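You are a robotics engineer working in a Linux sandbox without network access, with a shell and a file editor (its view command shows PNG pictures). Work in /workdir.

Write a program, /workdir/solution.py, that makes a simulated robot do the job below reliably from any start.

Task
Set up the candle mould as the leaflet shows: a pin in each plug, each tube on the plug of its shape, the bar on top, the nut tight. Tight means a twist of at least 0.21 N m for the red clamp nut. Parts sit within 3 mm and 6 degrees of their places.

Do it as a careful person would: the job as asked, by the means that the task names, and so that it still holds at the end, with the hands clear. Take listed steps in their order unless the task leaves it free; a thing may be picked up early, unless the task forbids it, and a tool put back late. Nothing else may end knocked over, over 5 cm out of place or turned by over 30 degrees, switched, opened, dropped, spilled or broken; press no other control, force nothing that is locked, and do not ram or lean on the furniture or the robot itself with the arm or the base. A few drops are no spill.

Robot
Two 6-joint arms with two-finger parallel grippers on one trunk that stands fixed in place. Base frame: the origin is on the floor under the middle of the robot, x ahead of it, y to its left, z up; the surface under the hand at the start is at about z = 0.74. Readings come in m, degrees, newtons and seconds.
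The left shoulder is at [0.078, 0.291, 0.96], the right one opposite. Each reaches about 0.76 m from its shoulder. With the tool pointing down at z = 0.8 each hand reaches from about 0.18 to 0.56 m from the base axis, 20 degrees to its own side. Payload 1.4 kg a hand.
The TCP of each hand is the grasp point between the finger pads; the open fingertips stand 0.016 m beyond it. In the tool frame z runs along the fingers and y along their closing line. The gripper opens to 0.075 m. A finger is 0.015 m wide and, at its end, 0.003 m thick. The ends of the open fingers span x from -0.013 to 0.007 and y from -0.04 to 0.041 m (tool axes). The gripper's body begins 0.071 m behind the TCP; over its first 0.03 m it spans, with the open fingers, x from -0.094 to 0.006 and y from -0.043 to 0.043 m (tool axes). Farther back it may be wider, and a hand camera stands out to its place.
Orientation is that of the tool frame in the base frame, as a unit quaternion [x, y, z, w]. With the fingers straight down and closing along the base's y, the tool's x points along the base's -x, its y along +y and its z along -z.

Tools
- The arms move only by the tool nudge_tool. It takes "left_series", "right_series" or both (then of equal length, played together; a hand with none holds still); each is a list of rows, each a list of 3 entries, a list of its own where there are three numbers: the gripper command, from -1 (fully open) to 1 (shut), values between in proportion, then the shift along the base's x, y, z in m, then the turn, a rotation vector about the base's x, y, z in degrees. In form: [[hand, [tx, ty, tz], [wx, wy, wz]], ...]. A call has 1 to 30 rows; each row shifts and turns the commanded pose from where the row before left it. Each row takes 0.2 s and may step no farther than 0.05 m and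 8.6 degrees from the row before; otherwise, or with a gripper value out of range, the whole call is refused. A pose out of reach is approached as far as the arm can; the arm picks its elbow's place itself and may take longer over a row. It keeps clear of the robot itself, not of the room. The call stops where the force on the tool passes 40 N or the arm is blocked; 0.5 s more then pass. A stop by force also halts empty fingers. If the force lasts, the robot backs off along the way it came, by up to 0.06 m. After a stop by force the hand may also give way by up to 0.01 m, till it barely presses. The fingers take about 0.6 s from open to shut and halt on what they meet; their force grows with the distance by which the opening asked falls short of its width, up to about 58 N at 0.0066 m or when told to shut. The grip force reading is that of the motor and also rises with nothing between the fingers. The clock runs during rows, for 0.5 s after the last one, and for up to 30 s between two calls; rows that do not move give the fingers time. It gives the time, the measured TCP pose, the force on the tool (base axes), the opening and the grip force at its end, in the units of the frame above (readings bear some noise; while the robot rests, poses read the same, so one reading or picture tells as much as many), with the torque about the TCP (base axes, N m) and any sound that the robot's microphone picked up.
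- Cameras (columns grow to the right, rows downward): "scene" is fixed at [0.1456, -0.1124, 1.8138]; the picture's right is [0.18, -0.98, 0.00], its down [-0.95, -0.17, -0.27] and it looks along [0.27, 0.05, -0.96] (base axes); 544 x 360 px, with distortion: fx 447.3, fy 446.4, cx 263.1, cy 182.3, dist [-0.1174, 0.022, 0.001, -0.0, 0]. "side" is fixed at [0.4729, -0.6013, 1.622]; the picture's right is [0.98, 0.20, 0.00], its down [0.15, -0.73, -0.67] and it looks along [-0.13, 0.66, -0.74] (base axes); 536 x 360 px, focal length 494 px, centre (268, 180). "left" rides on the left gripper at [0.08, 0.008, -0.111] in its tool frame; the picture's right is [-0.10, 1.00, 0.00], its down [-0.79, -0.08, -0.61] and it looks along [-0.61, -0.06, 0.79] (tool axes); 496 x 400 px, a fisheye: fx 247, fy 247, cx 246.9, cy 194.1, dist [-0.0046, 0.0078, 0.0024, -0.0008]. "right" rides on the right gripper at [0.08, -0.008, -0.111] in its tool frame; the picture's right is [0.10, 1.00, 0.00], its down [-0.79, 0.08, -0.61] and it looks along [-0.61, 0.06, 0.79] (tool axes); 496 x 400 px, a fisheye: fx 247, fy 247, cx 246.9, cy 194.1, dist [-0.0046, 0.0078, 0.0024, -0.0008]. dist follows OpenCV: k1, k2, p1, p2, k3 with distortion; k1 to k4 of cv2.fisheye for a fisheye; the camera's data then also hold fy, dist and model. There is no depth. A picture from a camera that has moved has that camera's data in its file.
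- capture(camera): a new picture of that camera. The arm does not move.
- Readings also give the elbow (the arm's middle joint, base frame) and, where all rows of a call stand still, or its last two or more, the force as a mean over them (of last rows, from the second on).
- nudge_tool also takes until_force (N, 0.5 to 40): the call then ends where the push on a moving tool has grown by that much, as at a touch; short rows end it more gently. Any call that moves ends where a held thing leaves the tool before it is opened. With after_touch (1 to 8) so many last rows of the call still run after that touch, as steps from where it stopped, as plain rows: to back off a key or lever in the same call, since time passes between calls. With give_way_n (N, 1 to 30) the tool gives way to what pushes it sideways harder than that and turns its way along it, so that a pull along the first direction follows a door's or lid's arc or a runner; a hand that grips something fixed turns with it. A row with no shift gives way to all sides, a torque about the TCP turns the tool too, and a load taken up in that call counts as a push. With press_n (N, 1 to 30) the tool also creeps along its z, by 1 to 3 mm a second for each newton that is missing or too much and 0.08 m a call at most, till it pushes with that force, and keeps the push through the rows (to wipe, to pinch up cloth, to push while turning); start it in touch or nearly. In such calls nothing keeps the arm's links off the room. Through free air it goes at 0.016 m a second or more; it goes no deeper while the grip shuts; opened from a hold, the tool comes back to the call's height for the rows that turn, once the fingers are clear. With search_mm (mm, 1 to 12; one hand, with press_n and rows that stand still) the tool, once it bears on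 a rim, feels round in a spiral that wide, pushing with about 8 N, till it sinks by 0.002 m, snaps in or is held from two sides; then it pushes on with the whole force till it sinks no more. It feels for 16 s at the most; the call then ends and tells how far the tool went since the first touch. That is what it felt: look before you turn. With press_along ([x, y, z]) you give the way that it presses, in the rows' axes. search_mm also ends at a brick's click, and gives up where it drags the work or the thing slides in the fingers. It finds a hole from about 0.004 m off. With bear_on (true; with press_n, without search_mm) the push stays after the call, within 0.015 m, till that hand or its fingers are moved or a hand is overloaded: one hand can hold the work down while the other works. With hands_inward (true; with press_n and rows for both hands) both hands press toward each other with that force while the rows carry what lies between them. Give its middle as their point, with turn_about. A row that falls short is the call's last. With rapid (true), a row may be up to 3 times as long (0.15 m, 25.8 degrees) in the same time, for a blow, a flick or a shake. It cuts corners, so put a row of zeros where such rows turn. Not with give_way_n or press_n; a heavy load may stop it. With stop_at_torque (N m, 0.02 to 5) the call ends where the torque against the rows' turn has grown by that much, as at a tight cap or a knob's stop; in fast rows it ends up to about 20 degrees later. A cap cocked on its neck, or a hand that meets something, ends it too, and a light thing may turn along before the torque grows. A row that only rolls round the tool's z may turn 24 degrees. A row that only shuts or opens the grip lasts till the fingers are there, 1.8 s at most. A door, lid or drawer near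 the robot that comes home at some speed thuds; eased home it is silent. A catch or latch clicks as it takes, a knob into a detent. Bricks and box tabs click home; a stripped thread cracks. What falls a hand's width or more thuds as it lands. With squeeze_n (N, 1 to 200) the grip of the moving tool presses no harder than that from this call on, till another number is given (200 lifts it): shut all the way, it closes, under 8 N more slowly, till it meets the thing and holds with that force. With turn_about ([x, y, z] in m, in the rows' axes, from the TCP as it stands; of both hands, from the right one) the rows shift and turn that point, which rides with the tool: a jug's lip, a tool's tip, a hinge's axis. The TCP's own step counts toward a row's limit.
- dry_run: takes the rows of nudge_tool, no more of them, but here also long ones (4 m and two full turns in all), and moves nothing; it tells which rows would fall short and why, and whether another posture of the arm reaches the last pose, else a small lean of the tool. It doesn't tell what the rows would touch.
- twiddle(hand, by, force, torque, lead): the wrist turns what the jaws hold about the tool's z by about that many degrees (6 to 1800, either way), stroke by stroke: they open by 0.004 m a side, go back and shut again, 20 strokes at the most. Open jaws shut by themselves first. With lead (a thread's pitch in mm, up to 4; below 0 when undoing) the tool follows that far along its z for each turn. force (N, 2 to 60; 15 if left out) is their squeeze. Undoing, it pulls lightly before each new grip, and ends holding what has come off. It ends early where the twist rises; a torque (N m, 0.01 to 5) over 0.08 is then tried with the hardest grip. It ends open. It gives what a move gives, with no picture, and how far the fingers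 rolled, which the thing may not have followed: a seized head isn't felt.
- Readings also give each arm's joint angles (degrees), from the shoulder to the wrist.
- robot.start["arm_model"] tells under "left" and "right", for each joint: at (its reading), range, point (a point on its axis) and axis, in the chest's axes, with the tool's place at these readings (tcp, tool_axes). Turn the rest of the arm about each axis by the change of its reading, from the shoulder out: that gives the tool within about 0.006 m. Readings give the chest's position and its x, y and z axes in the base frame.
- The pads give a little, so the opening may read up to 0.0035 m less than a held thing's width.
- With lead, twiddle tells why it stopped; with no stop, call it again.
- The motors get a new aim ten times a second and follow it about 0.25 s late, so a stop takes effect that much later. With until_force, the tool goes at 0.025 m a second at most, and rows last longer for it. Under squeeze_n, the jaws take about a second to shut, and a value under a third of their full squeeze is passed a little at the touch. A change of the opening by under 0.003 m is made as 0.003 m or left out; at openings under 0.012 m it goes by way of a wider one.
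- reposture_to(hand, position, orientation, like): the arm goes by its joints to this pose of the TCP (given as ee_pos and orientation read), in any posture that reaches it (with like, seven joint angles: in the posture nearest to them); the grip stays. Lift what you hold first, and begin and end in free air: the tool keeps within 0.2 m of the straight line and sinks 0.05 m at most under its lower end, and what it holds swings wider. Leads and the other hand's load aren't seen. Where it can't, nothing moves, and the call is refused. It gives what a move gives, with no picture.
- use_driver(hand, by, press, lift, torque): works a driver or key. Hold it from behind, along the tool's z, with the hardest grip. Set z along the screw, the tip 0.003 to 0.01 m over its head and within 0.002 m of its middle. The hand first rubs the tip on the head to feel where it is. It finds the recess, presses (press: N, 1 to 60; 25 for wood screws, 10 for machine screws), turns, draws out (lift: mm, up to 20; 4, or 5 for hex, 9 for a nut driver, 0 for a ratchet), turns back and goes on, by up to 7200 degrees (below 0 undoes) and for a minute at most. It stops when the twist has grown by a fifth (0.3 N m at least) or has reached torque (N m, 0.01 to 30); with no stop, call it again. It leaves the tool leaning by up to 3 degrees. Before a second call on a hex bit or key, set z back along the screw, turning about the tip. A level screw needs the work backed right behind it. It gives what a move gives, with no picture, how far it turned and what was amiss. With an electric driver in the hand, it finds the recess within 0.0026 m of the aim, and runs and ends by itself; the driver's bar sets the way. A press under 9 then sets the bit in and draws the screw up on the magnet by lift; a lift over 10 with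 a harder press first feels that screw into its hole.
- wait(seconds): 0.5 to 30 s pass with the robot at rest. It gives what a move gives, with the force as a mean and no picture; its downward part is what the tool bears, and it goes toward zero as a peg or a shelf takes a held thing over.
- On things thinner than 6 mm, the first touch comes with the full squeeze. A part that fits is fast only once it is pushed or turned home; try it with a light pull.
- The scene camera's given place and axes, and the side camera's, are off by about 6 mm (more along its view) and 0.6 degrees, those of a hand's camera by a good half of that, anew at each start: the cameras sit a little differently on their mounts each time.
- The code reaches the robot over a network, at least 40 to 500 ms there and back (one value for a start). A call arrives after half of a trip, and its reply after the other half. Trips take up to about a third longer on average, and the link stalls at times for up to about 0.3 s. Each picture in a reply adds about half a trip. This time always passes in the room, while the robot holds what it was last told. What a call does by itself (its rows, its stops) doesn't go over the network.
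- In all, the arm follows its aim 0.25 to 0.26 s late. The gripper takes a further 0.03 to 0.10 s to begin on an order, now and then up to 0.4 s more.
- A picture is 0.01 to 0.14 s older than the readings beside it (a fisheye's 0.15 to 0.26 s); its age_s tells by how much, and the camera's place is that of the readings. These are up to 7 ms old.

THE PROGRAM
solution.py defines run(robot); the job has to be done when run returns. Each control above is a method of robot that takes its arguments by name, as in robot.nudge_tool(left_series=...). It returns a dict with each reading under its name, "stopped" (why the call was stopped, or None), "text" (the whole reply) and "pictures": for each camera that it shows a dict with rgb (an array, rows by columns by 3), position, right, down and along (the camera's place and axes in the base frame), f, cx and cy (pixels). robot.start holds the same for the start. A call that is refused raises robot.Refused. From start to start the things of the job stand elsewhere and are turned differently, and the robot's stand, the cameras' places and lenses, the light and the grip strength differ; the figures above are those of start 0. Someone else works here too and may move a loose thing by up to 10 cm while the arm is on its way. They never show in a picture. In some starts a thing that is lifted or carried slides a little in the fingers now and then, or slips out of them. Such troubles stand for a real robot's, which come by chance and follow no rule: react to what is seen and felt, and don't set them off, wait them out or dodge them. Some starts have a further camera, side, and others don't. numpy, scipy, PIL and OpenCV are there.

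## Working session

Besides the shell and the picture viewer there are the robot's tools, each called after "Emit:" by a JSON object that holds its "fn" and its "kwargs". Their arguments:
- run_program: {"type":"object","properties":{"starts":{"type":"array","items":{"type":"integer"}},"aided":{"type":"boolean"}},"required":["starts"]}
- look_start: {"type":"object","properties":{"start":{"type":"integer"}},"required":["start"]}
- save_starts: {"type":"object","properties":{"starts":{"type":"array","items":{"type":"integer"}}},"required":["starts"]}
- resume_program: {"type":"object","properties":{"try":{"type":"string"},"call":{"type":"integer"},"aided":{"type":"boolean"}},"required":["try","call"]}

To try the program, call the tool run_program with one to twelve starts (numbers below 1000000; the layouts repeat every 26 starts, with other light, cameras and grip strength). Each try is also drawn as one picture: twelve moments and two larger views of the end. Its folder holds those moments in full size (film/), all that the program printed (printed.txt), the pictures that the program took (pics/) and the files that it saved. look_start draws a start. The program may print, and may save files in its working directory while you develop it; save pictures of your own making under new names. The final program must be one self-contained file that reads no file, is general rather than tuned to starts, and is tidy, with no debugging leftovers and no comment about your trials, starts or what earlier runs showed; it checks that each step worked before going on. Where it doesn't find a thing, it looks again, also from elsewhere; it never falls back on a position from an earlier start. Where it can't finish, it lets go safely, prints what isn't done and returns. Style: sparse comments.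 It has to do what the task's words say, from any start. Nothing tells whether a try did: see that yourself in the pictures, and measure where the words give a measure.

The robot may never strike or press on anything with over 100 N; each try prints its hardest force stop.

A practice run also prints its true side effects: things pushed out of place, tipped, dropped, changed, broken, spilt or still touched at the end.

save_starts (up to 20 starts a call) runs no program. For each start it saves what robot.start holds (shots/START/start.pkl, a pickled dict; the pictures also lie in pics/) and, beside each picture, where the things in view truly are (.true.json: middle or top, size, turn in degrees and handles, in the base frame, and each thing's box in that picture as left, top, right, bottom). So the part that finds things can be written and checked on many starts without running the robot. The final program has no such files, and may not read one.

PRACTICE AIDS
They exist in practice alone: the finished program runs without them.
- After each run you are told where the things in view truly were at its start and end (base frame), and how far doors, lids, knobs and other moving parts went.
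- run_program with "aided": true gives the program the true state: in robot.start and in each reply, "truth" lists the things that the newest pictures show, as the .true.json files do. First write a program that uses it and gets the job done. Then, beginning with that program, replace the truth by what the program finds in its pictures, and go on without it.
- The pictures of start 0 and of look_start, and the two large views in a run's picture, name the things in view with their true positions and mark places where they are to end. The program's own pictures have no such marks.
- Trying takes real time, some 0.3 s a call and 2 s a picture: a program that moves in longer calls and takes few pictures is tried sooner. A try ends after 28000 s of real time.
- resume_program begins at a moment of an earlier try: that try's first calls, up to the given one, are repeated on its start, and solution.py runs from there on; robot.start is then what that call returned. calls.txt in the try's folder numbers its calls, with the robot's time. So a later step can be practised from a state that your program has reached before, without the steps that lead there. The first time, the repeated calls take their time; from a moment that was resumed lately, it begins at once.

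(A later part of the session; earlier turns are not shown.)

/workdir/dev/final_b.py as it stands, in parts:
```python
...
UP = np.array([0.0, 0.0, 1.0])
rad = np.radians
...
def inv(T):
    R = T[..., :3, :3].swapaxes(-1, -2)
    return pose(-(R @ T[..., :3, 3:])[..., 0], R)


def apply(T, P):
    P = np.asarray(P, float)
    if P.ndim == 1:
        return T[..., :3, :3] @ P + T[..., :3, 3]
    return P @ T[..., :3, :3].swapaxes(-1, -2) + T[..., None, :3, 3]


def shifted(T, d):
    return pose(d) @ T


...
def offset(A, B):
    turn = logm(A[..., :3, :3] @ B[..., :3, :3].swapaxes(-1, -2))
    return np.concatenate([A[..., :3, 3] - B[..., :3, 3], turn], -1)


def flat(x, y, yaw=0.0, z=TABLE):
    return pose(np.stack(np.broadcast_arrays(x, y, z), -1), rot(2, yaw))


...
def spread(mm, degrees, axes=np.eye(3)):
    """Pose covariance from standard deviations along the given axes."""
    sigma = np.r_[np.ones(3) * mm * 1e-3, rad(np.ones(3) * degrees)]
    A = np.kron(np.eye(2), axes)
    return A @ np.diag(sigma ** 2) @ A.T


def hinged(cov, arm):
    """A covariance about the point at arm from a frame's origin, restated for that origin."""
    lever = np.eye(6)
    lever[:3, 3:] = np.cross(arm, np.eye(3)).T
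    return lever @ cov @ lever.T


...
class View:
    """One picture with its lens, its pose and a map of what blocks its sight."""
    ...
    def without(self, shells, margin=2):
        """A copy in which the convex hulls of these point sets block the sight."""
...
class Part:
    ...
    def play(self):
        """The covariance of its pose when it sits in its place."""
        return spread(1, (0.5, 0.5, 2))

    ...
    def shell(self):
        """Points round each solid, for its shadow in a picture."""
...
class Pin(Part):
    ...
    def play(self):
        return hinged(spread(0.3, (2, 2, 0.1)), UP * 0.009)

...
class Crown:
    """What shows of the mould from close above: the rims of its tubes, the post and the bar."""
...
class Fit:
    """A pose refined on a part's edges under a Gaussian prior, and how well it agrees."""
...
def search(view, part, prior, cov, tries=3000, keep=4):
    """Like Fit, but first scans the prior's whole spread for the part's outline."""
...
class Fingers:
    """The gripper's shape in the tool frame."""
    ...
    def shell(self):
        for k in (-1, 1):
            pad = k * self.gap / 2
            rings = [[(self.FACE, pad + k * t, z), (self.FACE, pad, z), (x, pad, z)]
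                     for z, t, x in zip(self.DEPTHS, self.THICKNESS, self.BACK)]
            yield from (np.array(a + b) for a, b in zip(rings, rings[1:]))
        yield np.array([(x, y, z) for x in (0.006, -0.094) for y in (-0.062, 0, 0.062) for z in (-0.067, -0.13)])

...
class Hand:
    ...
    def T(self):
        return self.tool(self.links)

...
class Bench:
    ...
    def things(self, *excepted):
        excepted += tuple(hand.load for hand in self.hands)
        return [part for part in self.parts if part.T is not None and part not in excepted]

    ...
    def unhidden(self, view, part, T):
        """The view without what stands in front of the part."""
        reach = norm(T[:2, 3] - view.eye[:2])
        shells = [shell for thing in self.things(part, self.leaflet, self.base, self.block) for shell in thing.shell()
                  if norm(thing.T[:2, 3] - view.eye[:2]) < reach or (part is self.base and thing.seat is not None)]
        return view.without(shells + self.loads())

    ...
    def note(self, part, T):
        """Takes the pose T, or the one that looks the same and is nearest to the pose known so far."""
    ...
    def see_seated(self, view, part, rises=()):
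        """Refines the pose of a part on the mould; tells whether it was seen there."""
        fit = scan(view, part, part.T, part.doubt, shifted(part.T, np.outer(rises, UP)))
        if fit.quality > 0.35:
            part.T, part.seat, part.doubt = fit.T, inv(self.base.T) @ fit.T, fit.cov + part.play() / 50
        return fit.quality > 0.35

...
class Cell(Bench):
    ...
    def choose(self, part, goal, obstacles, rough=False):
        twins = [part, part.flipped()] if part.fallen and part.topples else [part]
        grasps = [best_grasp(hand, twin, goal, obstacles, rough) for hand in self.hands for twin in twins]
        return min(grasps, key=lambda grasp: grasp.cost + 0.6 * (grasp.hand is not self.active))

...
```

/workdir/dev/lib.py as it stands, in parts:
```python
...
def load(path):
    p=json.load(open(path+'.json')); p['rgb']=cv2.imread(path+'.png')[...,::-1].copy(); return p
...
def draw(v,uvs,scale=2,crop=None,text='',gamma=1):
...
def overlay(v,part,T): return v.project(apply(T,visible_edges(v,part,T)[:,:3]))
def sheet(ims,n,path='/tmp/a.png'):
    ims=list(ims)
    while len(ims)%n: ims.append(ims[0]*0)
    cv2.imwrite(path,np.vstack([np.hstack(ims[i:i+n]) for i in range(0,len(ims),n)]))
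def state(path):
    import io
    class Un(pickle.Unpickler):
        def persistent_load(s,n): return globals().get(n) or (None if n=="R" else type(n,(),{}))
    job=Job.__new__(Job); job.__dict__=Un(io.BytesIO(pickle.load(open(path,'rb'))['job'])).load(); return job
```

View /tmp/a.png

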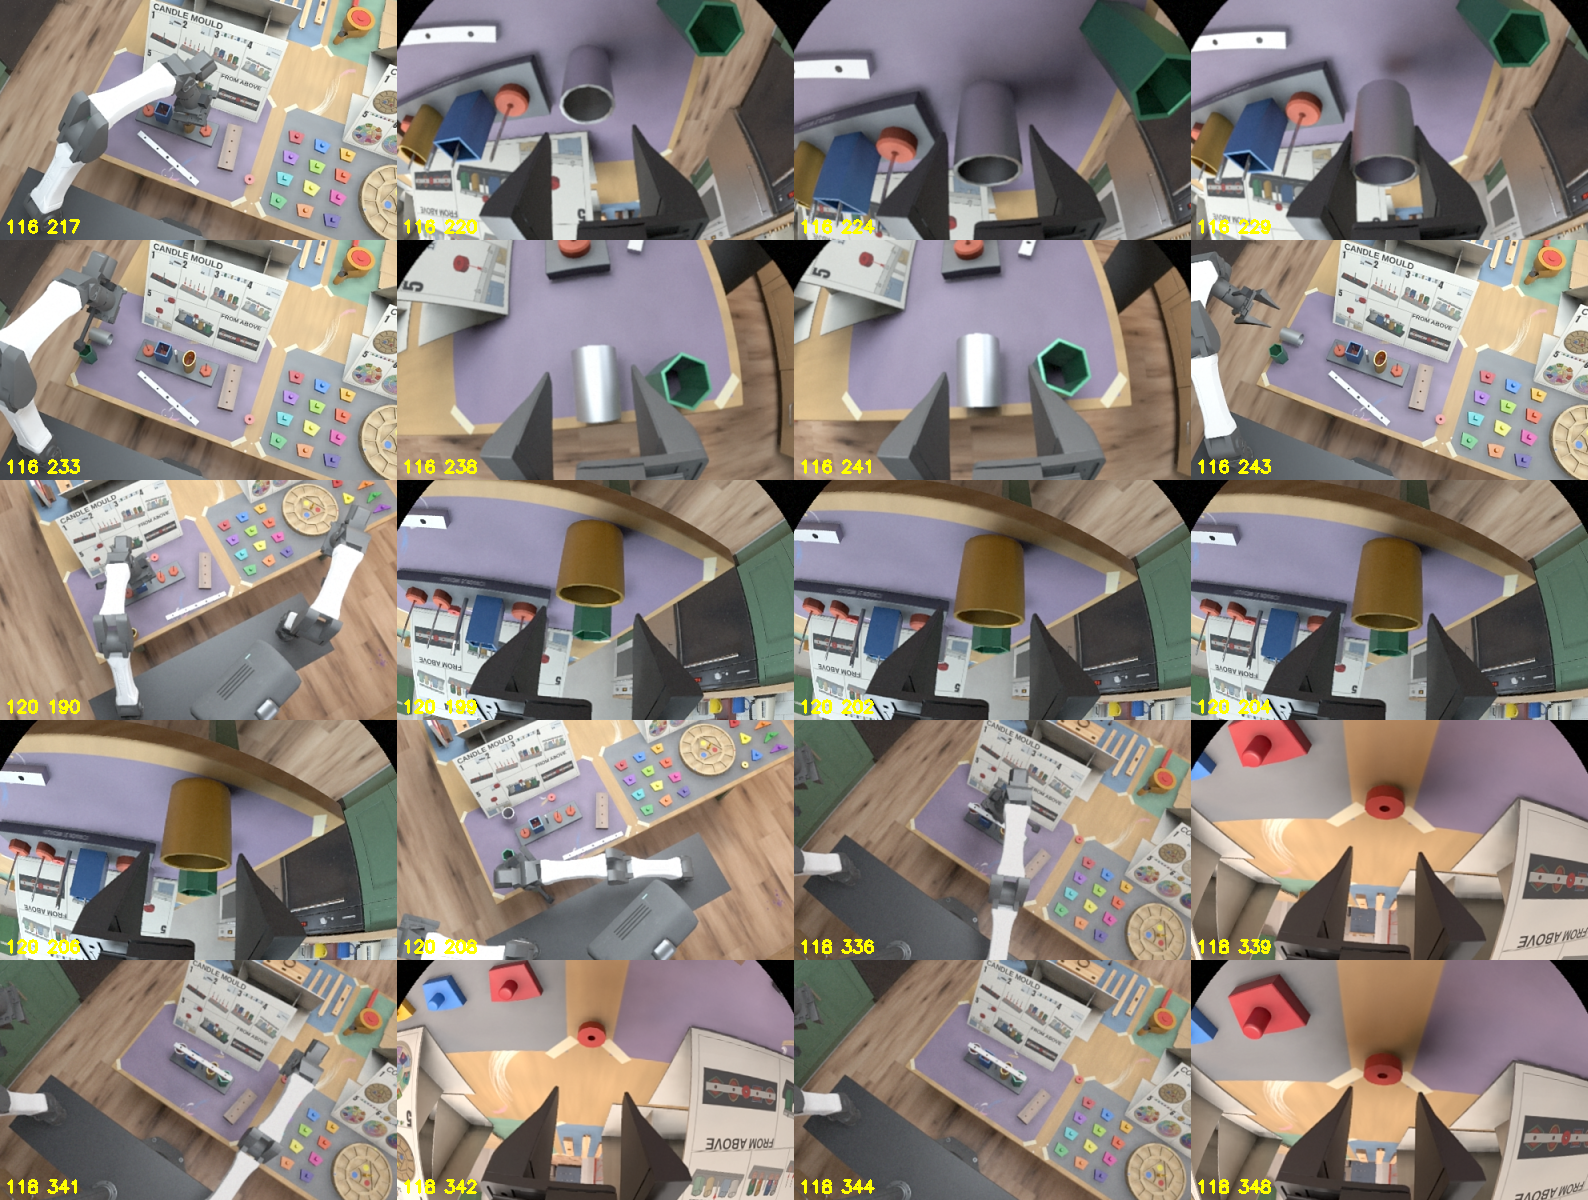

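```bash
cd /workdir/runs; for s in 121 127; do ls 037_start$s/pics | grep png | sed 's/.png//; s/_left/L/; s/_right/R/; s/_scene/S/' | tail -36 | tr '\n' ' '; echo; done
```

```text
259L 261L 267L 272L 274L 276L 283L 284S 287L 289L 294L 298L 301L 304L 314L 326L 328S 331L 333L 338L 342L 344L 347L 359L 372L 373S 376L 378L 381L 385L 387L 389L 399L 402L 404L 534L 
256L 258L 260L 264L 267L 269L 276L 277S 280L 282L 287L 292L 295L 298L 309L 311S 315L 317L 322L 326L 329L 332L 339L 348L 358L 359S 364R 366R 369R 373R 375R 378R 390R 393R 395R 537R 
```

```bash
cd /workdir/dev; python3 - <<'E'
import glob,cv2,numpy as np
ims=[]
for s,n in ((121,326),(121,331),(121,372),(127,309),(127,315),(127,358)):
    im=cv2.imread(glob.glob(f'/workdir/runs/037_start{s}/pics/{n:03d}_*.png')[0])[10:230,40:456]
    im=(255*(im/255.)**.75).astype(np.uint8); im=cv2.resize(im,None,fx=1.4,fy=1.4,interpolation=cv2.INTER_CUBIC)
    cv2.putText(im,f'{s} {n}',(5,298),0,.55,(0,255,255),2); ims.append(im)
cv2.imwrite('/tmp/a.png',np.vstack([np.hstack(ims[i:i+3]) for i in (0,3)]))
E
```

```text
(no output)
```

View /tmp/a.png

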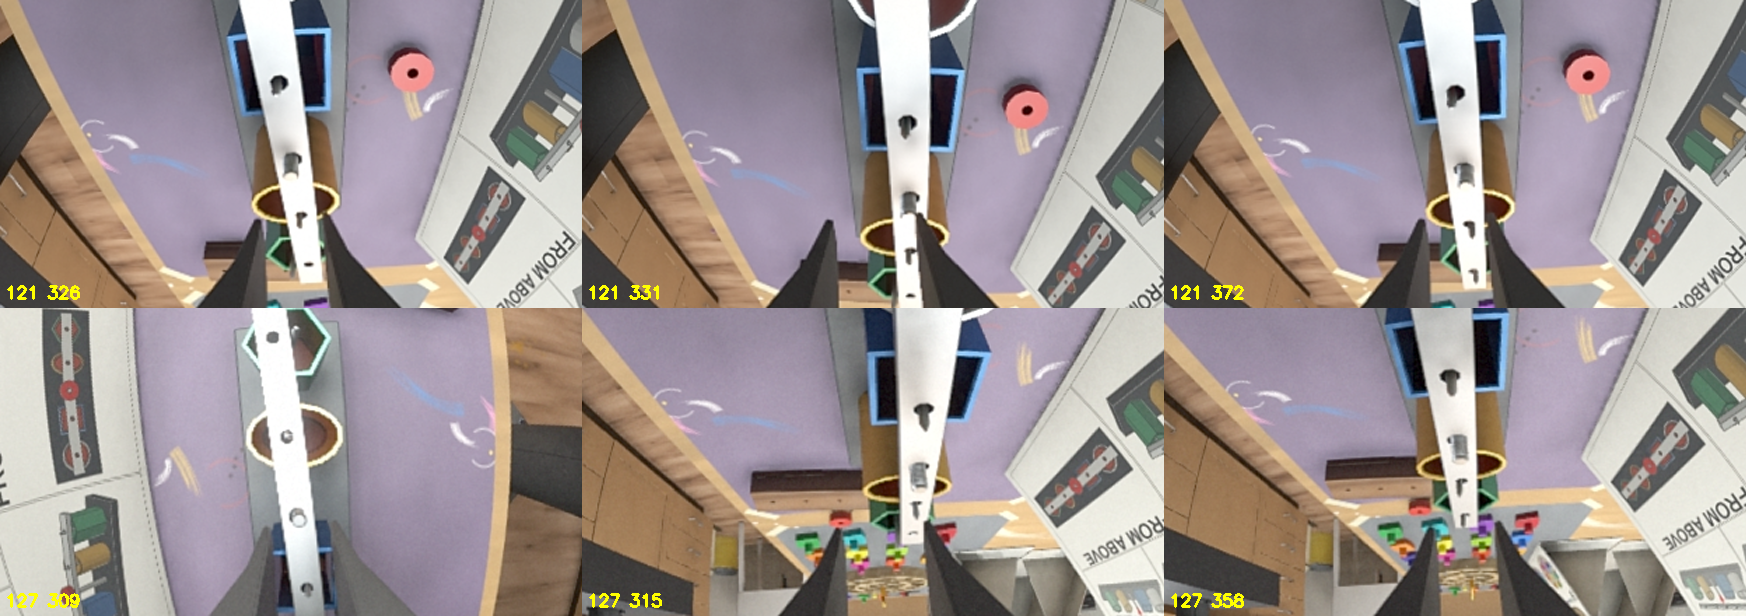

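```bash
cd /workdir; cmp solution.py dev/final_b.py && echo same
```

```text
same
```

Emit:
{"fn": "run_program", "kwargs": {"starts": [128,129,130,131,132,133,134,135,136,137,138,139]}}

```text
start 128: the program ran to its end; ended at 988 s after 467 calls; force stops 0; side effects: none; picture: runs/038_start128/film.png
truly, at the start (base frame, m): wick pin middle [0.458, -0.128, 0.793], turned -88.0 degrees; wick pin middle [0.494, -0.127, 0.793], turned -88.0 degrees; wick pin middle [0.53, -0.126, 0.793], turned -88.0 degrees; wick pin middle [0.566, -0.124, 0.793], turned -88.0 degrees; round mould tube middle [0.511, 0.287, 0.775], turned 73.0 degrees; square mould tube middle [0.437, 0.356, 0.775], turned -103.0 degrees; oval mould tube middle [0.577, 0.36, 0.775], turned 101.0 degrees; hexagonal mould tube middle [0.426, 0.26, 0.775], turned 20.0 degrees; wick bar middle [0.407, 0.048, 0.745], turned 84.0 degrees; red clamp nut middle [0.391, -0.192, 0.747], turned 51.0 degrees; orange ring tile middle [0.399, -0.377, 0.754], turned -82.0 degrees; indigo ring tile middle [0.399, -0.465, 0.754], turned -82.0 degrees; green ring tile middle [0.399, -0.289, 0.754], turned -98.0 degrees; yellow ring tile middle [0.473, -0.377, 0.754], turned -98.0 degrees; magenta ring tile middle [0.473, -0.465, 0.754], turned -98.0 degrees; teal ring tile middle [0.473, -0.289, 0.754], turned -86.0 degrees
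truly, at the end (base frame, m): wick pin middle [0.531, -0.005, 0.805], turned -60.0 degrees; wick pin middle [0.53, 0.051, 0.805], turned -81.0 degrees; wick pin middle [0.529, 0.139, 0.805], turned -87.0 degrees; wick pin middle [0.529, 0.195, 0.805], turned -83.0 degrees; round mould tube middle [0.53, 0.195, 0.795], turned 4.0 degrees; square mould tube middle [0.53, 0.14, 0.795], turned -180.0 degrees; oval mould tube middle [0.53, 0.051, 0.795], turned 91.0 degrees; hexagonal mould tube middle [0.53, -0.005, 0.795], turned 30.0 degrees; wick bar middle [0.53, 0.095, 0.835], turned -90.0 degrees; red clamp nut middle [0.53, 0.095, 0.847], turned 80.0 degrees; indigo ring tile middle [0.399, -0.465, 0.754], turned -82.0 degrees; orange ring tile middle [0.399, -0.377, 0.754], turned -82.0 degrees; magenta ring tile middle [0.473, -0.465, 0.754], turned -98.0 degrees; green ring tile middle [0.399, -0.289, 0.754], turned -98.0 degrees; yellow ring tile middle [0.473, -0.377, 0.754], turned -98.0 degrees
The mould is set up, and the nut took a twist of 0.41 N m.

start 129: the program ran to its end; ended at 1078 s after 451 calls; force stops 0; side effects: none; picture: runs/038_start129/film.png
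truly, at the start (base frame, m): wick pin middle [0.374, -0.23, 0.793], turned -104.0 degrees; wick pin middle [0.409, -0.238, 0.793], turned -104.0 degrees; wick pin middle [0.443, -0.247, 0.793], turned -104.0 degrees; wick pin middle [0.478, -0.256, 0.793], turned -104.0 degrees; round mould tube middle [0.315, 0.281, 0.775], turned -137.0 degrees; square mould tube middle [0.684, 0.276, 0.775], turned -84.0 degrees; oval mould tube middle [0.457, 0.192, 0.775], turned 100.0 degrees; hexagonal mould tube middle [0.533, 0.257, 0.775], turned 67.0 degrees; wick bar middle [0.354, 0.013, 0.745], turned -83.0 degrees; red clamp nut middle [0.384, -0.161, 0.747], turned -126.0 degrees; orange ring tile middle [0.349, -0.477, 0.754], turned -82.0 degrees; green ring tile middle [0.349, -0.389, 0.754], turned -98.0 degrees; indigo ring tile middle [0.349, -0.565, 0.754], turned -82.0 degrees; yellow ring tile middle [0.423, -0.477, 0.754], turned -98.0 degrees; teal ring tile middle [0.423, -0.389, 0.754], turned -86.0 degrees; magenta ring tile middle [0.423, -0.565, 0.754], turned -98.0 degrees
truly, at the end (base frame, m): wick pin middle [0.481, 0.096, 0.805], turned -43.0 degrees; wick pin middle [0.481, 0.04, 0.805], turned -75.0 degrees; wick pin middle [0.479, -0.048, 0.805], turned -78.0 degrees; wick pin middle [0.479, -0.105, 0.805], turned -80.0 degrees; round mould tube middle [0.48, 0.095, 0.795], turned 132.0 degrees; square mould tube middle [0.48, 0.039, 0.795], turned -180.0 degrees; oval mould tube middle [0.48, -0.049, 0.795], turned 89.0 degrees; hexagonal mould tube middle [0.48, -0.105, 0.795], turned 30.0 degrees; wick bar middle [0.48, -0.004, 0.835], turned -90.0 degrees; red clamp nut middle [0.48, -0.005, 0.847], turned -116.0 degrees; orange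 ring tile middle [0.349, -0.477, 0.754], turned -82.0 degrees; indigo ring tile middle [0.349, -0.565, 0.754], turned -82.0 degrees; green ring tile middle [0.349, -0.389, 0.754], turned -98.0 degrees; yellow ring tile middle [0.423, -0.477, 0.754], turned -98.0 degrees; magenta ring tile middle [0.423, -0.565, 0.754], turned -98.0 degrees; teal ring tile middle [0.423, -0.389, 0.754], turned -86.0 degrees
The mould is set up, and the nut took a twist of 0.37 N m.

start 130: the program ran to its end; ended at 1084 s after 502 calls; force stops 0; side effects: none; picture: runs/038_start130/film.png
truly, at the start (base frame, m): wick pin middle [0.395, -0.145, 0.793], turned -57.0 degrees; wick pin middle [0.425, -0.126, 0.793], turned -57.0 degrees; wick pin middle [0.455, -0.106, 0.793], turned -57.0 degrees; wick pin middle [0.485, -0.087, 0.793], turned -57.0 degrees; round mould tube middle [0.568, 0.186, 0.775], turned 140.0 degrees; square mould tube middle [0.353, 0.316, 0.775], turned 22.0 degrees; oval mould tube middle [0.565, 0.085, 0.775], turned -101.0 degrees; hexagonal mould tube middle [0.517, 0.406, 0.775], turned 115.0 degrees; wick bar middle [0.331, 0.132, 0.745], turned 83.0 degrees; red clamp nut middle [0.558, -0.028, 0.747], turned -121.0 degrees; candle mould base middle [0.48, 0.145, 0.796], turned -90.0 degrees; indigo ring tile middle [0.349, -0.415, 0.754], turned -82.0 degrees; orange ring tile middle [0.349, -0.327, 0.754], turned -82.0 degrees; magenta ring tile middle [0.423, -0.415, 0.754], turned -98.0 degrees; yellow ring tile middle [0.423, -0.327, 0.754], turned -98.0 degrees; green ring tile middle [0.349, -0.239, 0.754], turned -98.0 degrees
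truly, at the end (base frame, m): wick pin middle [0.48, 0.246, 0.805], turned -19.0 degrees; wick pin middle [0.479, 0.189, 0.805], turned -31.0 degrees; wick pin middle [0.481, 0.046, 0.805], turned -43.0 degrees; round mould tube middle [0.48, 0.245, 0.795], turned 47.0 degrees; square mould tube middle [0.479, 0.189, 0.795], turned -90.0 degrees; oval mould tube middle [0.48, 0.101, 0.795], turned -90.0 degrees; hexagonal mould tube middle [0.48, 0.045, 0.795], turned 30.0 degrees; wick bar middle [0.48, 0.146, 0.835], turned 90.0 degrees; red clamp nut middle [0.48, 0.145, 0.847], turned -177.0 degrees; indigo ring tile middle [0.349, -0.415, 0.754], turned -82.0 degrees; orange ring tile middle [0.349, -0.327, 0.754], turned -82.0 degrees; magenta ring tile middle [0.423, -0.415, 0.754], turned -98.0 degrees; yellow ring tile middle [0.423, -0.327, 0.754], turned -98.0 degrees; vermilion ring tile middle [0.497, -0.415, 0.754], turned -94.0 degrees; green ring tile middle [0.349, -0.239, 0.754], turned -98.0 degrees
Trying again, as the oval tube slipped out of the fingers.
The mould is set up, and the nut took a twist of 0.37 N m.

start 131: the program ran to its end; ended at 1099 s after 441 calls; force stops 0; side effects: none; picture: runs/038_start131/film.png
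truly, at the start (base frame, m): wick pin middle [0.406, -0.287, 0.793], turned -97.0 degrees; wick pin middle [0.442, -0.291, 0.793], turned -97.0 degrees; wick pin middle [0.478, -0.295, 0.793], turned -97.0 degrees; wick pin middle [0.514, -0.299, 0.793], turned -97.0 degrees; round mould tube middle [0.6, 0.209, 0.775], turned -155.0 degrees; square mould tube middle [0.518, 0.173, 0.775], turned 175.0 degrees; oval mould tube middle [0.39, 0.217, 0.775], turned 42.0 degrees; hexagonal mould tube middle [0.573, 0.089, 0.775], turned -1.0 degrees; wick bar middle [0.358, -0.043, 0.745], turned -78.0 degrees; red clamp nut middle [0.324, -0.246, 0.747], turned -68.0 degrees; green ring tile middle [0.349, -0.439, 0.754], turned -98.0 degrees; orange ring tile middle [0.349, -0.527, 0.754], turned -82.0 degrees; indigo ring tile middle [0.349, -0.615, 0.754], turned -82.0 degrees; teal ring tile middle [0.423, -0.439, 0.754], turned -86.0 degrees; yellow ring tile middle [0.423, -0.527, 0.754], turned -98.0 degrees; magenta ring tile middle [0.423, -0.615, 0.754], turned -98.0 degrees
truly, at the end (base frame, m): wick pin middle [0.48, -0.156, 0.805], turned -91.0 degrees; wick pin middle [0.48, -0.1, 0.805], turned -75.0 degrees; wick pin middle [0.48, -0.012, 0.805], turned -71.0 degrees; wick pin middle [0.48, 0.045, 0.805], turned -73.0 degrees; round mould tube middle [0.48, 0.045, 0.795], turned 149.0 degrees; square mould tube middle [0.48, -0.011, 0.795], turned 90.0 degrees; oval mould tube middle [0.48, -0.099, 0.795], turned 90.0 degrees; hexagonal mould tube middle [0.48, -0.155, 0.795], turned -30.0 degrees; wick bar middle [0.481, -0.055, 0.835], turned -91.0 degrees; red clamp nut middle [0.48, -0.055, 0.847], turned -52.0 degrees; orange ring tile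 middle [0.349, -0.527, 0.754], turned -82.0 degrees; green ring tile middle [0.349, -0.439, 0.754], turned -98.0 degrees; indigo ring tile middle [0.349, -0.615, 0.754], turned -82.0 degrees; yellow ring tile middle [0.423, -0.527, 0.754], turned -98.0 degrees; teal ring tile middle [0.423, -0.439, 0.754], turned -86.0 degrees; magenta ring tile middle [0.423, -0.615, 0.754], turned -98.0 degrees
The mould is set up, and the nut took a twist of 0.40 N m.

start 132: the program ran to its end; ended at 1048 s after 479 calls; force stops 0; side effects: none; picture: runs/038_start132/film.png
truly, at the start (base frame, m): wick pin middle [0.38, -0.137, 0.793], turned -91.0 degrees; wick pin middle [0.416, -0.138, 0.793], turned -91.0 degrees; wick pin middle [0.452, -0.139, 0.793], turned -91.0 degrees; wick pin middle [0.488, -0.14, 0.793], turned -91.0 degrees; round mould tube middle [0.436, 0.225, 0.775], turned -139.0 degrees; square mould tube middle [0.642, 0.305, 0.775], turned 155.0 degrees; oval mould tube middle [0.561, 0.245, 0.775], turned -8.0 degrees; hexagonal mould tube middle [0.485, 0.305, 0.775], turned -118.0 degrees; wick bar middle [0.374, 0.048, 0.745], turned 98.0 degrees; red clamp nut middle [0.607, -0.093, 0.747], turned -137.0 degrees; orange ring tile middle [0.399, -0.427, 0.754], turned -82.0 degrees; indigo ring tile middle [0.399, -0.515, 0.754], turned -82.0 degrees; green ring tile middle [0.399, -0.339, 0.754], turned -98.0 degrees; yellow ring tile middle [0.473, -0.427, 0.754], turned -98.0 degrees; magenta ring tile middle [0.473, -0.515, 0.754], turned -98.0 degrees; teal ring tile middle [0.473, -0.339, 0.754], turned -86.0 degrees
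truly, at the end (base frame, m): wick pin middle [0.531, 0.145, 0.805], turned -78.0 degrees; wick pin middle [0.53, 0.089, 0.805], turned -73.0 degrees; wick pin middle [0.531, 0.001, 0.805], turned -76.0 degrees; wick pin middle [0.53, -0.055, 0.805], turned -83.0 degrees; round mould tube middle [0.53, 0.145, 0.795], turned 157.0 degrees; square mould tube middle [0.531, 0.09, 0.795], turned 180.0 degrees; oval mould tube middle [0.53, 0.002, 0.795], turned 90.0 degrees; hexagonal mould tube middle [0.53, -0.055, 0.795], turned -90.0 degrees; wick bar middle [0.53, 0.045, 0.835], turned -90.0 degrees; red clamp nut middle [0.53, 0.046, 0.847], turned -132.0 degrees; indigo ring tile middle [0.399, -0.515, 0.754], turned -82.0 degrees; orange ring tile middle [0.399, -0.427, 0.754], turned -82.0 degrees; green ring tile middle [0.399, -0.339, 0.754], turned -98.0 degrees; magenta ring tile middle [0.473, -0.515, 0.754], turned -98.0 degrees; yellow ring tile middle [0.473, -0.427, 0.754], turned -98.0 degrees; teal ring tile middle [0.473, -0.339, 0.754], turned -86.0 degrees
Trying again, as the left arm was stopped on its way.
Trying again, as the square tube is not where it was.
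The mould is set up, and the nut took a twist of 0.52 N m.

start 133: the program ran to its end; ended at 1050 s after 449 calls; force stops 0; side effects: none; picture: runs/038_start133/film.png
truly, at the start (base frame, m): wick pin middle [0.44, -0.191, 0.793], turned -96.0 degrees; wick pin middle [0.476, -0.195, 0.793], turned -96.0 degrees; wick pin middle [0.512, -0.198, 0.793], turned -96.0 degrees; wick pin middle [0.548, -0.202, 0.793], turned -96.0 degrees; round mould tube middle [0.472, 0.197, 0.775], turned -5.0 degrees; square mould tube middle [0.542, 0.207, 0.775], turned -42.0 degrees; oval mould tube middle [0.619, 0.004, 0.775], turned 122.0 degrees; hexagonal mould tube middle [0.384, 0.259, 0.775], turned -27.0 degrees; wick bar middle [0.374, -0.087, 0.745], turned -98.0 degrees; red clamp nut middle [0.477, -0.28, 0.747], turned -178.0 degrees; orange ring tile middle [0.399, -0.477, 0.754], turned -82.0 degrees; green ring tile middle [0.399, -0.389, 0.754], turned -98.0 degrees; indigo ring tile middle [0.399, -0.565, 0.754], turned -82.0 degrees; yellow ring tile middle [0.473, -0.477, 0.754], turned -98.0 degrees; candle mould base middle [0.53, -0.005, 0.796], turned -90.0 degrees; teal ring tile middle [0.473, -0.389, 0.754], turned -86.0 degrees
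truly, at the end (base frame, m): wick pin middle [0.531, -0.104, 0.805], turned -87.0 degrees; wick pin middle [0.531, -0.049, 0.805], turned -79.0 degrees; wick pin middle [0.53, 0.038, 0.805], turned -72.0 degrees; wick pin middle [0.53, 0.094, 0.805], turned -80.0 degrees; round mould tube middle [0.53, 0.095, 0.795], turned -79.0 degrees; square mould tube middle [0.53, 0.039, 0.795], turned 0.0 degrees; oval mould tube middle [0.53, -0.049, 0.795], turned 91.0 degrees; hexagonal mould tube middle [0.53, -0.105, 0.795], turned -30.0 degrees; wick bar middle [0.53, -0.004, 0.835], turned 90.0 degrees; red clamp nut middle [0.53, -0.005, 0.847], turned -136.0 degrees; orange ring tile middle [0.399, -0.477, 0.754], turned -82.0 degrees; indigo ring tile middle [0.399, -0.565, 0.754], turned -82.0 degrees; green ring tile middle [0.399, -0.389, 0.754], turned -98.0 degrees; yellow ring tile middle [0.473, -0.477, 0.754], turned -98.0 degrees; magenta ring tile middle [0.473, -0.565, 0.754], turned -98.0 degrees; teal ring tile middle [0.473, -0.389, 0.754], turned -86.0 degrees
Trying again, as the right arm was stopped on its way.
The mould is set up, and the nut took a twist of 0.44 N m.

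start 134: the program ran to its end; ended at 930 s after 447 calls; force stops 0; side effects: none; picture: runs/038_start134/film.png
truly, at the start (base frame, m): wick pin middle [0.376, -0.024, 0.793], turned -145.0 degrees; wick pin middle [0.397, -0.053, 0.793], turned -145.0 degrees; wick pin middle [0.418, -0.083, 0.793], turned -145.0 degrees; wick pin middle [0.438, -0.112, 0.793], turned -145.0 degrees; round mould tube middle [0.397, 0.075, 0.775], turned 152.0 degrees; square mould tube middle [0.769, 0.144, 0.775], turned 98.0 degrees; oval mould tube middle [0.537, -0.127, 0.775], turned -49.0 degrees; hexagonal mould tube middle [0.742, 0.239, 0.775], turned 11.0 degrees; wick bar middle [0.567, 0.135, 0.745], turned -131.0 degrees; red clamp nut middle [0.596, -0.068, 0.747], turned -112.0 degrees; leaflet middle [0.22, -0.644, 0.873], turned -135.0 degrees; amber ring tile middle [0.252, -0.414, 0.754], turned -135.0 degrees; vermilion ring tile middle [0.2, -0.362, 0.754], turned -139.0 degrees; blue ring tile middle [0.314, -0.352, 0.754], turned -139.0 degrees; lime ring tile middle [0.262, -0.3, 0.754], turned -135.0 degrees; magenta ring tile middle [0.147, -0.31, 0.754], turned -143.0 degrees
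truly, at the end (base frame, m): wick pin middle [0.653, 0.117, 0.805], turned -121.0 degrees; wick pin middle [0.614, 0.077, 0.805], turned -120.0 degrees; wick pin middle [0.553, 0.014, 0.805], turned -120.0 degrees; wick pin middle [0.513, -0.026, 0.805], turned -135.0 degrees; round mould tube middle [0.654, 0.117, 0.795], turned 93.0 degrees; square mould tube middle [0.615, 0.077, 0.795], turned 45.0 degrees; oval mould tube middle [0.552, 0.016, 0.795], turned 45.0 degrees; hexagonal mould tube middle [0.513, -0.025, 0.795], turned 45.0 degrees; wick bar middle [0.583, 0.045, 0.835], turned 45.0 degrees; red clamp nut middle [0.467, -0.169, 0.747], turned -112.0 degrees; leaflet middle [0.22, -0.644, 0.873], turned -135.0 degrees; amber ring tile middle [0.252, -0.414, 0.754], turned -135.0 degrees; vermilion ring tile middle [0.2, -0.362, 0.754], turned -139.0 degrees; blue ring tile middle [0.314, -0.352, 0.754], turned -139.0 degrees; lime ring tile middle [0.262, -0.3, 0.754], turned -135.0 degrees; magenta ring tile middle [0.147, -0.31, 0.754], turned -143.0 degrees
Trying again, as the hexagonal tube slipped out of the fingers.
Trying again, as the bar is not between the fingers.
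Trying again, as there is no grasp for the nut.
Trying again, as there is no grasp for the nut.
Trying again, as there is no grasp for the nut.
Trying again, as there is no grasp for the nut.
Trying again, as there is no grasp for the nut.
Trying again, as there is no grasp for the nut.
Not done: starting the nut and what comes after it, as there is no grasp for the nut.

start 135: the program ran to its end; ended at 551 s after 276 calls; force stops 0; side effects: none; picture: runs/038_start135/film.png
truly, at the start (base frame, m): wick pin middle [0.408, -0.15, 0.793], turned -96.0 degrees; wick pin middle [0.444, -0.153, 0.793], turned -96.0 degrees; wick pin middle [0.479, -0.157, 0.793], turned -96.0 degrees; wick pin middle [0.515, -0.16, 0.793], turned -96.0 degrees; round mould tube middle [0.525, 0.236, 0.775], turned 152.0 degrees; square mould tube middle [0.573, 0.317, 0.775], turned 62.0 degrees; oval mould tube middle [0.355, 0.279, 0.775], turned -74.0 degrees; hexagonal mould tube middle [0.443, 0.245, 0.775], turned -5.0 degrees; wick bar middle [0.327, 0.081, 0.745], turned 81.0 degrees; red clamp nut middle [0.571, -0.272, 0.747], turned 48.0 degrees; orange ring tile middle [0.349, -0.427, 0.754], turned -82.0 degrees; indigo ring tile middle [0.349, -0.515, 0.754], turned -82.0 degrees; green ring tile middle [0.349, -0.339, 0.754], turned -98.0 degrees; yellow ring tile middle [0.423, -0.427, 0.754], turned -98.0 degrees; magenta ring tile middle [0.423, -0.515, 0.754], turned -98.0 degrees; teal ring tile middle [0.423, -0.339, 0.754], turned -86.0 degrees
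truly, at the end (base frame, m): wick pin middle [0.481, -0.055, 0.805], turned -60.0 degrees; wick pin middle [0.481, 0.001, 0.805], turned -60.0 degrees; wick pin middle [0.479, 0.088, 0.805], turned -85.0 degrees; wick pin middle [0.479, 0.145, 0.805], turned -79.0 degrees; round mould tube middle [0.48, 0.145, 0.795], turned 76.0 degrees; square mould tube middle [0.48, 0.089, 0.795], turned 0.0 degrees; oval mould tube middle [0.48, 0.001, 0.795], turned -90.0 degrees; hexagonal mould tube middle [0.48, -0.055, 0.795], turned -31.0 degrees; wick bar middle [0.48, 0.045, 0.835], turned 91.0 degrees; red clamp nut middle [0.571, -0.272, 0.747], turned 48.0 degrees; indigo ring tile middle [0.349, -0.515, 0.754], turned -82.0 degrees; orange ring tile middle [0.349, -0.427, 0.754], turned -82.0 degrees; green ring tile middle [0.349, -0.339, 0.754], turned -98.0 degrees; magenta ring tile middle [0.423, -0.515, 0.754], turned -98.0 degrees; yellow ring tile middle [0.423, -0.427, 0.754], turned -98.0 degrees; teal ring tile middle [0.423, -0.339, 0.754], turned -86.0 degrees
Trying again, as there is no grasp for the nut.
Trying again, as there is no grasp for the nut.
Trying again, as there is no grasp for the nut.
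Trying again, as there is no grasp for the nut.
Trying again, as there is no grasp for the nut.
Trying again, as there is no grasp for the nut.
Not done: starting the nut and what comes after it, as there is no grasp for the nut.

start 136: the program ran to its end; ended at 1108 s after 496 calls; force stops 0; side effects: none; picture: runs/038_start136/film.png
truly, at the start (base frame, m): wick pin middle [0.397, -0.196, 0.793], turned -73.0 degrees; wick pin middle [0.431, -0.185, 0.793], turned -73.0 degrees; wick pin middle [0.466, -0.175, 0.793], turned -73.0 degrees; wick pin middle [0.5, -0.164, 0.793], turned -73.0 degrees; round mould tube middle [0.351, 0.289, 0.775], turned 129.0 degrees; square mould tube middle [0.597, 0.311, 0.775], turned -159.0 degrees; oval mould tube middle [0.358, 0.221, 0.775], turned 87.0 degrees; hexagonal mould tube middle [0.454, 0.245, 0.775], turned -25.0 degrees; wick bar middle [0.395, 0.036, 0.745], turned -90.0 degrees; red clamp nut middle [0.325, 0.135, 0.747], turned 92.0 degrees; orange ring tile middle [0.349, -0.427, 0.754], turned -82.0 degrees; indigo ring tile middle [0.349, -0.515, 0.754], turned -82.0 degrees; green ring tile middle [0.349, -0.339, 0.754], turned -98.0 degrees; yellow ring tile middle [0.423, -0.427, 0.754], turned -98.0 degrees; magenta ring tile middle [0.423, -0.515, 0.754], turned -98.0 degrees; teal ring tile middle [0.423, -0.339, 0.754], turned -86.0 degrees
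truly, at the end (base frame, m): wick pin middle [0.481, 0.146, 0.805], turned -47.0 degrees; wick pin middle [0.481, 0.09, 0.805], turned -74.0 degrees; wick pin middle [0.481, 0.001, 0.805], turned -61.0 degrees; wick pin middle [0.481, -0.054, 0.805], turned -60.0 degrees; round mould tube middle [0.48, 0.145, 0.795], turned 39.0 degrees; square mould tube middle [0.481, 0.089, 0.795], turned 90.0 degrees; oval mould tube middle [0.481, 0.001, 0.795], turned 89.0 degrees; hexagonal mould tube middle [0.481, -0.055, 0.795], turned -90.0 degrees; wick bar middle [0.48, 0.046, 0.835], turned -90.0 degrees; red clamp nut middle [0.48, 0.046, 0.847], turned 54.0 degrees; indigo ring tile middle [0.349, -0.515, 0.754], turned -82.0 degrees; orange ring tile middle [0.349, -0.427, 0.754], turned -82.0 degrees; magenta ring tile middle [0.423, -0.515, 0.754], turned -98.0 degrees; green ring tile middle [0.349, -0.339, 0.754], turned -98.0 degrees; yellow ring tile middle [0.423, -0.427, 0.754], turned -98.0 degrees; teal ring tile middle [0.423, -0.339, 0.754], turned -86.0 degrees
The mould is set up, and the nut took a twist of 0.40 N m.

start 137: the program ran to its end; ended at 971 s after 421 calls; force stops 0; side effects: none; picture: runs/038_start137/film.png
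truly, at the start (base frame, m): wick pin middle [0.403, -0.18, 0.793], turned -110.0 degrees; wick pin middle [0.437, -0.193, 0.793], turned -110.0 degrees; wick pin middle [0.47, -0.205, 0.793], turned -110.0 degrees; wick pin middle [0.504, -0.218, 0.793], turned -110.0 degrees; round mould tube middle [0.564, 0.079, 0.775], turned 177.0 degrees; square mould tube middle [0.385, 0.258, 0.775], turned -17.0 degrees; oval mould tube middle [0.678, 0.303, 0.775], turned -87.0 degrees; hexagonal mould tube middle [0.509, 0.267, 0.775], turned 140.0 degrees; wick bar middle [0.384, -0.004, 0.745], turned -82.0 degrees; red clamp nut middle [0.568, 0.002, 0.747], turned 162.0 degrees; orange ring tile middle [0.349, -0.427, 0.754], turned -82.0 degrees; indigo ring tile middle [0.349, -0.515, 0.754], turned -82.0 degrees; green ring tile middle [0.349, -0.339, 0.754], turned -98.0 degrees; yellow ring tile middle [0.423, -0.427, 0.754], turned -98.0 degrees; magenta ring tile middle [0.423, -0.515, 0.754], turned -98.0 degrees; teal ring tile middle [0.423, -0.339, 0.754], turned -86.0 degrees
truly, at the end (base frame, m): wick pin middle [0.48, 0.145, 0.805], turned -43.0 degrees; wick pin middle [0.48, 0.088, 0.805], turned -78.0 degrees; wick pin middle [0.481, 0.0, 0.805], turned -74.0 degrees; round mould tube middle [0.48, 0.145, 0.795], turned 102.0 degrees; square mould tube middle [0.48, 0.089, 0.795], turned -90.0 degrees; oval mould tube middle [0.48, 0.001, 0.795], turned -91.0 degrees; hexagonal mould tube middle [0.48, -0.055, 0.795], turned 90.0 degrees; wick bar middle [0.481, 0.044, 0.835], turned -90.0 degrees; red clamp nut middle [0.48, 0.045, 0.847], turned -159.0 degrees; indigo ring tile middle [0.349, -0.515, 0.754], turned -82.0 degrees; orange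 ring tile middle [0.349, -0.427, 0.754], turned -82.0 degrees; magenta ring tile middle [0.423, -0.515, 0.754], turned -98.0 degrees; green ring tile middle [0.349, -0.339, 0.754], turned -98.0 degrees; yellow ring tile middle [0.423, -0.427, 0.754], turned -98.0 degrees; teal ring tile middle [0.423, -0.339, 0.754], turned -86.0 degrees; vermilion ring tile middle [0.497, -0.515, 0.754], turned -94.0 degrees
The mould is set up, and the nut took a twist of 0.41 N m.

start 138: the program ran to its end; ended at 1043 s after 481 calls; force stops 0; side effects: none; picture: runs/038_start138/film.png
truly, at the start (base frame, m): wick pin middle [0.364, -0.192, 0.793], turned -102.0 degrees; wick pin middle [0.399, -0.199, 0.793], turned -102.0 degrees; wick pin middle [0.434, -0.207, 0.793], turned -102.0 degrees; wick pin middle [0.47, -0.214, 0.793], turned -102.0 degrees; round mould tube middle [0.432, 0.268, 0.775], turned 111.0 degrees; square mould tube middle [0.552, 0.245, 0.775], turned -58.0 degrees; oval mould tube middle [0.553, 0.171, 0.775], turned -105.0 degrees; hexagonal mould tube middle [0.351, 0.221, 0.775], turned -87.0 degrees; wick bar middle [0.352, 0.035, 0.745], turned -83.0 degrees; red clamp nut middle [0.541, -0.261, 0.747], turned 30.0 degrees; orange ring tile middle [0.349, -0.477, 0.754], turned -82.0 degrees; green ring tile middle [0.349, -0.389, 0.754], turned -98.0 degrees; indigo ring tile middle [0.349, -0.565, 0.754], turned -82.0 degrees; yellow ring tile middle [0.423, -0.477, 0.754], turned -98.0 degrees; teal ring tile middle [0.423, -0.389, 0.754], turned -86.0 degrees; magenta ring tile middle [0.423, -0.565, 0.754], turned -98.0 degrees
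truly, at the end (base frame, m): wick pin middle [0.479, -0.106, 0.805], turned -60.0 degrees; wick pin middle [0.479, 0.038, 0.805], turned -75.0 degrees; wick pin middle [0.48, 0.094, 0.805], turned -93.0 degrees; round mould tube middle [0.48, 0.095, 0.795], turned 22.0 degrees; square mould tube middle [0.479, 0.038, 0.795], turned -90.0 degrees; oval mould tube middle [0.48, -0.05, 0.795], turned -88.0 degrees; hexagonal mould tube middle [0.479, -0.106, 0.795], turned -90.0 degrees; wick bar middle [0.479, -0.006, 0.835], turned -90.0 degrees; red clamp nut middle [0.48, -0.005, 0.847], turned 98.0 degrees; orange ring tile middle [0.349, -0.477, 0.754], turned -82.0 degrees; indigo ring tile middle [0.349, -0.565, 0.754], turned -82.0 degrees; green ring tile middle [0.349, -0.389, 0.754], turned -98.0 degrees; yellow ring tile middle [0.423, -0.477, 0.754], turned -98.0 degrees; magenta ring tile middle [0.423, -0.565, 0.754], turned -98.0 degrees; teal ring tile middle [0.423, -0.389, 0.754], turned -86.0 degrees; lime ring tile middle [0.497, -0.477, 0.754], turned -90.0 degrees
The mould is set up, and the nut took a twist of 0.42 N m.

start 139: the program ran to its end; ended at 1113 s after 469 calls; force stops 0; side effects: none; picture: runs/038_start139/film.png
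truly, at the start (base frame, m): wick pin middle [0.377, -0.147, 0.793], turned -99.0 degrees; wick pin middle [0.413, -0.152, 0.793], turned -99.0 degrees; wick pin middle [0.448, -0.158, 0.793], turned -99.0 degrees; wick pin middle [0.484, -0.164, 0.793], turned -99.0 degrees; round mould tube middle [0.564, 0.143, 0.775], turned -28.0 degrees; square mould tube middle [0.407, 0.326, 0.775], turned -100.0 degrees; oval mould tube middle [0.552, 0.276, 0.775], turned 174.0 degrees; hexagonal mould tube middle [0.338, 0.215, 0.775], turned -46.0 degrees; wick bar middle [0.357, 0.033, 0.745], turned -101.0 degrees; red clamp nut middle [0.562, -0.145, 0.747], turned 150.0 degrees; orange ring tile middle [0.349, -0.427, 0.754], turned -82.0 degrees; indigo ring tile middle [0.349, -0.515, 0.754], turned -82.0 degrees; green ring tile middle [0.349, -0.339, 0.754], turned -98.0 degrees; yellow ring tile middle [0.423, -0.427, 0.754], turned -98.0 degrees; magenta ring tile middle [0.423, -0.515, 0.754], turned -98.0 degrees; teal ring tile middle [0.423, -0.339, 0.754], turned -86.0 degrees
truly, at the end (base frame, m): wick pin middle [0.479, 0.145, 0.805], turned -47.0 degrees; wick pin middle [0.479, 0.088, 0.805], turned -73.0 degrees; wick pin middle [0.478, 0.0, 0.805], turned -62.0 degrees; wick pin middle [0.478, -0.056, 0.805], turned -90.0 degrees; round mould tube middle [0.48, 0.145, 0.795], turned -104.0 degrees; square mould tube middle [0.479, 0.089, 0.795], turned -180.0 degrees; oval mould tube middle [0.479, 0.001, 0.795], turned 88.0 degrees; hexagonal mould tube middle [0.479, -0.055, 0.795], turned -30.0 degrees; wick bar middle [0.479, 0.045, 0.835], turned -90.0 degrees; red clamp nut middle [0.48, 0.044, 0.847], turned -167.0 degrees; indigo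 ring tile middle [0.349, -0.515, 0.754], turned -82.0 degrees; orange ring tile middle [0.349, -0.427, 0.754], turned -82.0 degrees; magenta ring tile middle [0.423, -0.515, 0.754], turned -98.0 degrees; green ring tile middle [0.349, -0.339, 0.754], turned -98.0 degrees; yellow ring tile middle [0.423, -0.427, 0.754], turned -98.0 degrees; teal ring tile middle [0.423, -0.339, 0.754], turned -86.0 degrees
The mould is set up, and the nut took a twist of 0.38 N m.
```

```bash
cd /workdir/dev
cat > ng1.py <<'E'
from lib import *
for run in ('033_start30','033_start29','033_start46'):
    job=state(f'/workdir/runs/{run}/state10.pkl')
    bar,nut=job.bar,job.nut
    print(run,'bar est above place mm',(offset(inv(job.base.T)@bar.T,bar.place)[:3]*1e3).round(1),end=' costs:')
    for dz in (0,1,2,2.5,3,3.5,4):
        bar.T=shifted(job.base.T@bar.place,UP*dz*1e-3)
        print(' %g:%.1f'%(dz,job.choose(nut,job.base.T@nut.place,job.things(nut)).cost),end='')
    print()
E
python3 ng1.py; for s in 134 135; do ls ../runs/038_start$s/pics | grep png | sed 's/.png//; s/_left/L/; s/_right/R/; s/_scene/S/' | tail -26 | tr '\n' ' '; echo; done
```

```text
033_start30 bar est above place mm [ 0.4 -0.1 -0. ] costs: 0:6.3 1:8.7 2:inf 2.5:inf 3:inf 3.5:inf 4:inf
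033_start29 bar est above place mm [ 0.2 -0.  -0.5] costs: 0:4.4 1:5.7 2:inf 2.5:inf 3:inf 3.5:inf 4:inf
033_start46 bar est above place mm [-0.2 -0.3  0.1] costs: 0:4.1 1:5.2 2:inf 2.5:inf 3:inf 3.5:inf 4:inf
402R 404R 409R 411S 414S 418L 422L 424L 428L 432L 436L 442L 448R 450R 460R 464R 466R 469R 482R 483S 484S 485S 486S 487S 488S 489S 
230L 239L 240S 243L 245L 247L 251L 254L 256L 269L 270S 273L 276L 278L 280L 284L 287L 290L 302L 303S 305S 307S 308S 309S 310S 311S 
```

```bash
cd /workdir/dev; cat > ng2.py <<'E'
from lib import *
U=np.repeat([1e3,57.3],3); ims=[]
for s,f,B in ((134,'482_right',flat(.583,.046,rad(45))),(135,'302_left',flat(.48,.045,rad(90)))):
    job=state('/workdir/runs/033_start30/state10.pkl'); base,bar=job.base,job.bar
    v=View(load(f'/workdir/runs/038_start{s}/pics/{f}'))
    g=.02; v=v.without(apply(v.T@inv(job.hands['right' in f].mount),P) for P in Fingers(.025).shell())
    bar.seat=None; job.note(base,B)
    crown=Crown(job.parts)
    fit=search(v,crown,B,hinged(spread(4,3),v.eye-B[:3,3])+spread(3,1),20000,12)
    v.T=B@inv(fit.T)@v.T
    bar.seat=bar.place; job.note(base,B); base.covered=[True]*4
    f2=Fit(job.unhidden(v,base,B),base,B,spread(4,2)); f3=Fit(v,Crown(job.parts),f2.T,f2.cov+spread(.2,.05)); job.note(base,f3.T)
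    bar.doubt=bar.play(); ok=job.see_seated(v,bar,np.arange(0.006,0.022,0.003))
    print(s,'crown %.2f base %.2f %.2f'%(fit.quality,f2.quality,f3.quality),ok,(offset(bar.seat,bar.place)*U).round(1))
    ims.append(draw(v,[(overlay(v,bar,bar.T),(0,255,0))],1.6,(247,135,400,270),f'{s} {f}',.75))
sheet(ims,2)
E
python3 ng2.py
```

```text
134 crown 0.25 base 0.72 0.16 True [-0.4 -3.4  2.   0.4  0.3  0.1]
135 crown 0.29 base 0.39 0.13 False [0. 0. 0. 0. 0. 0.]
```

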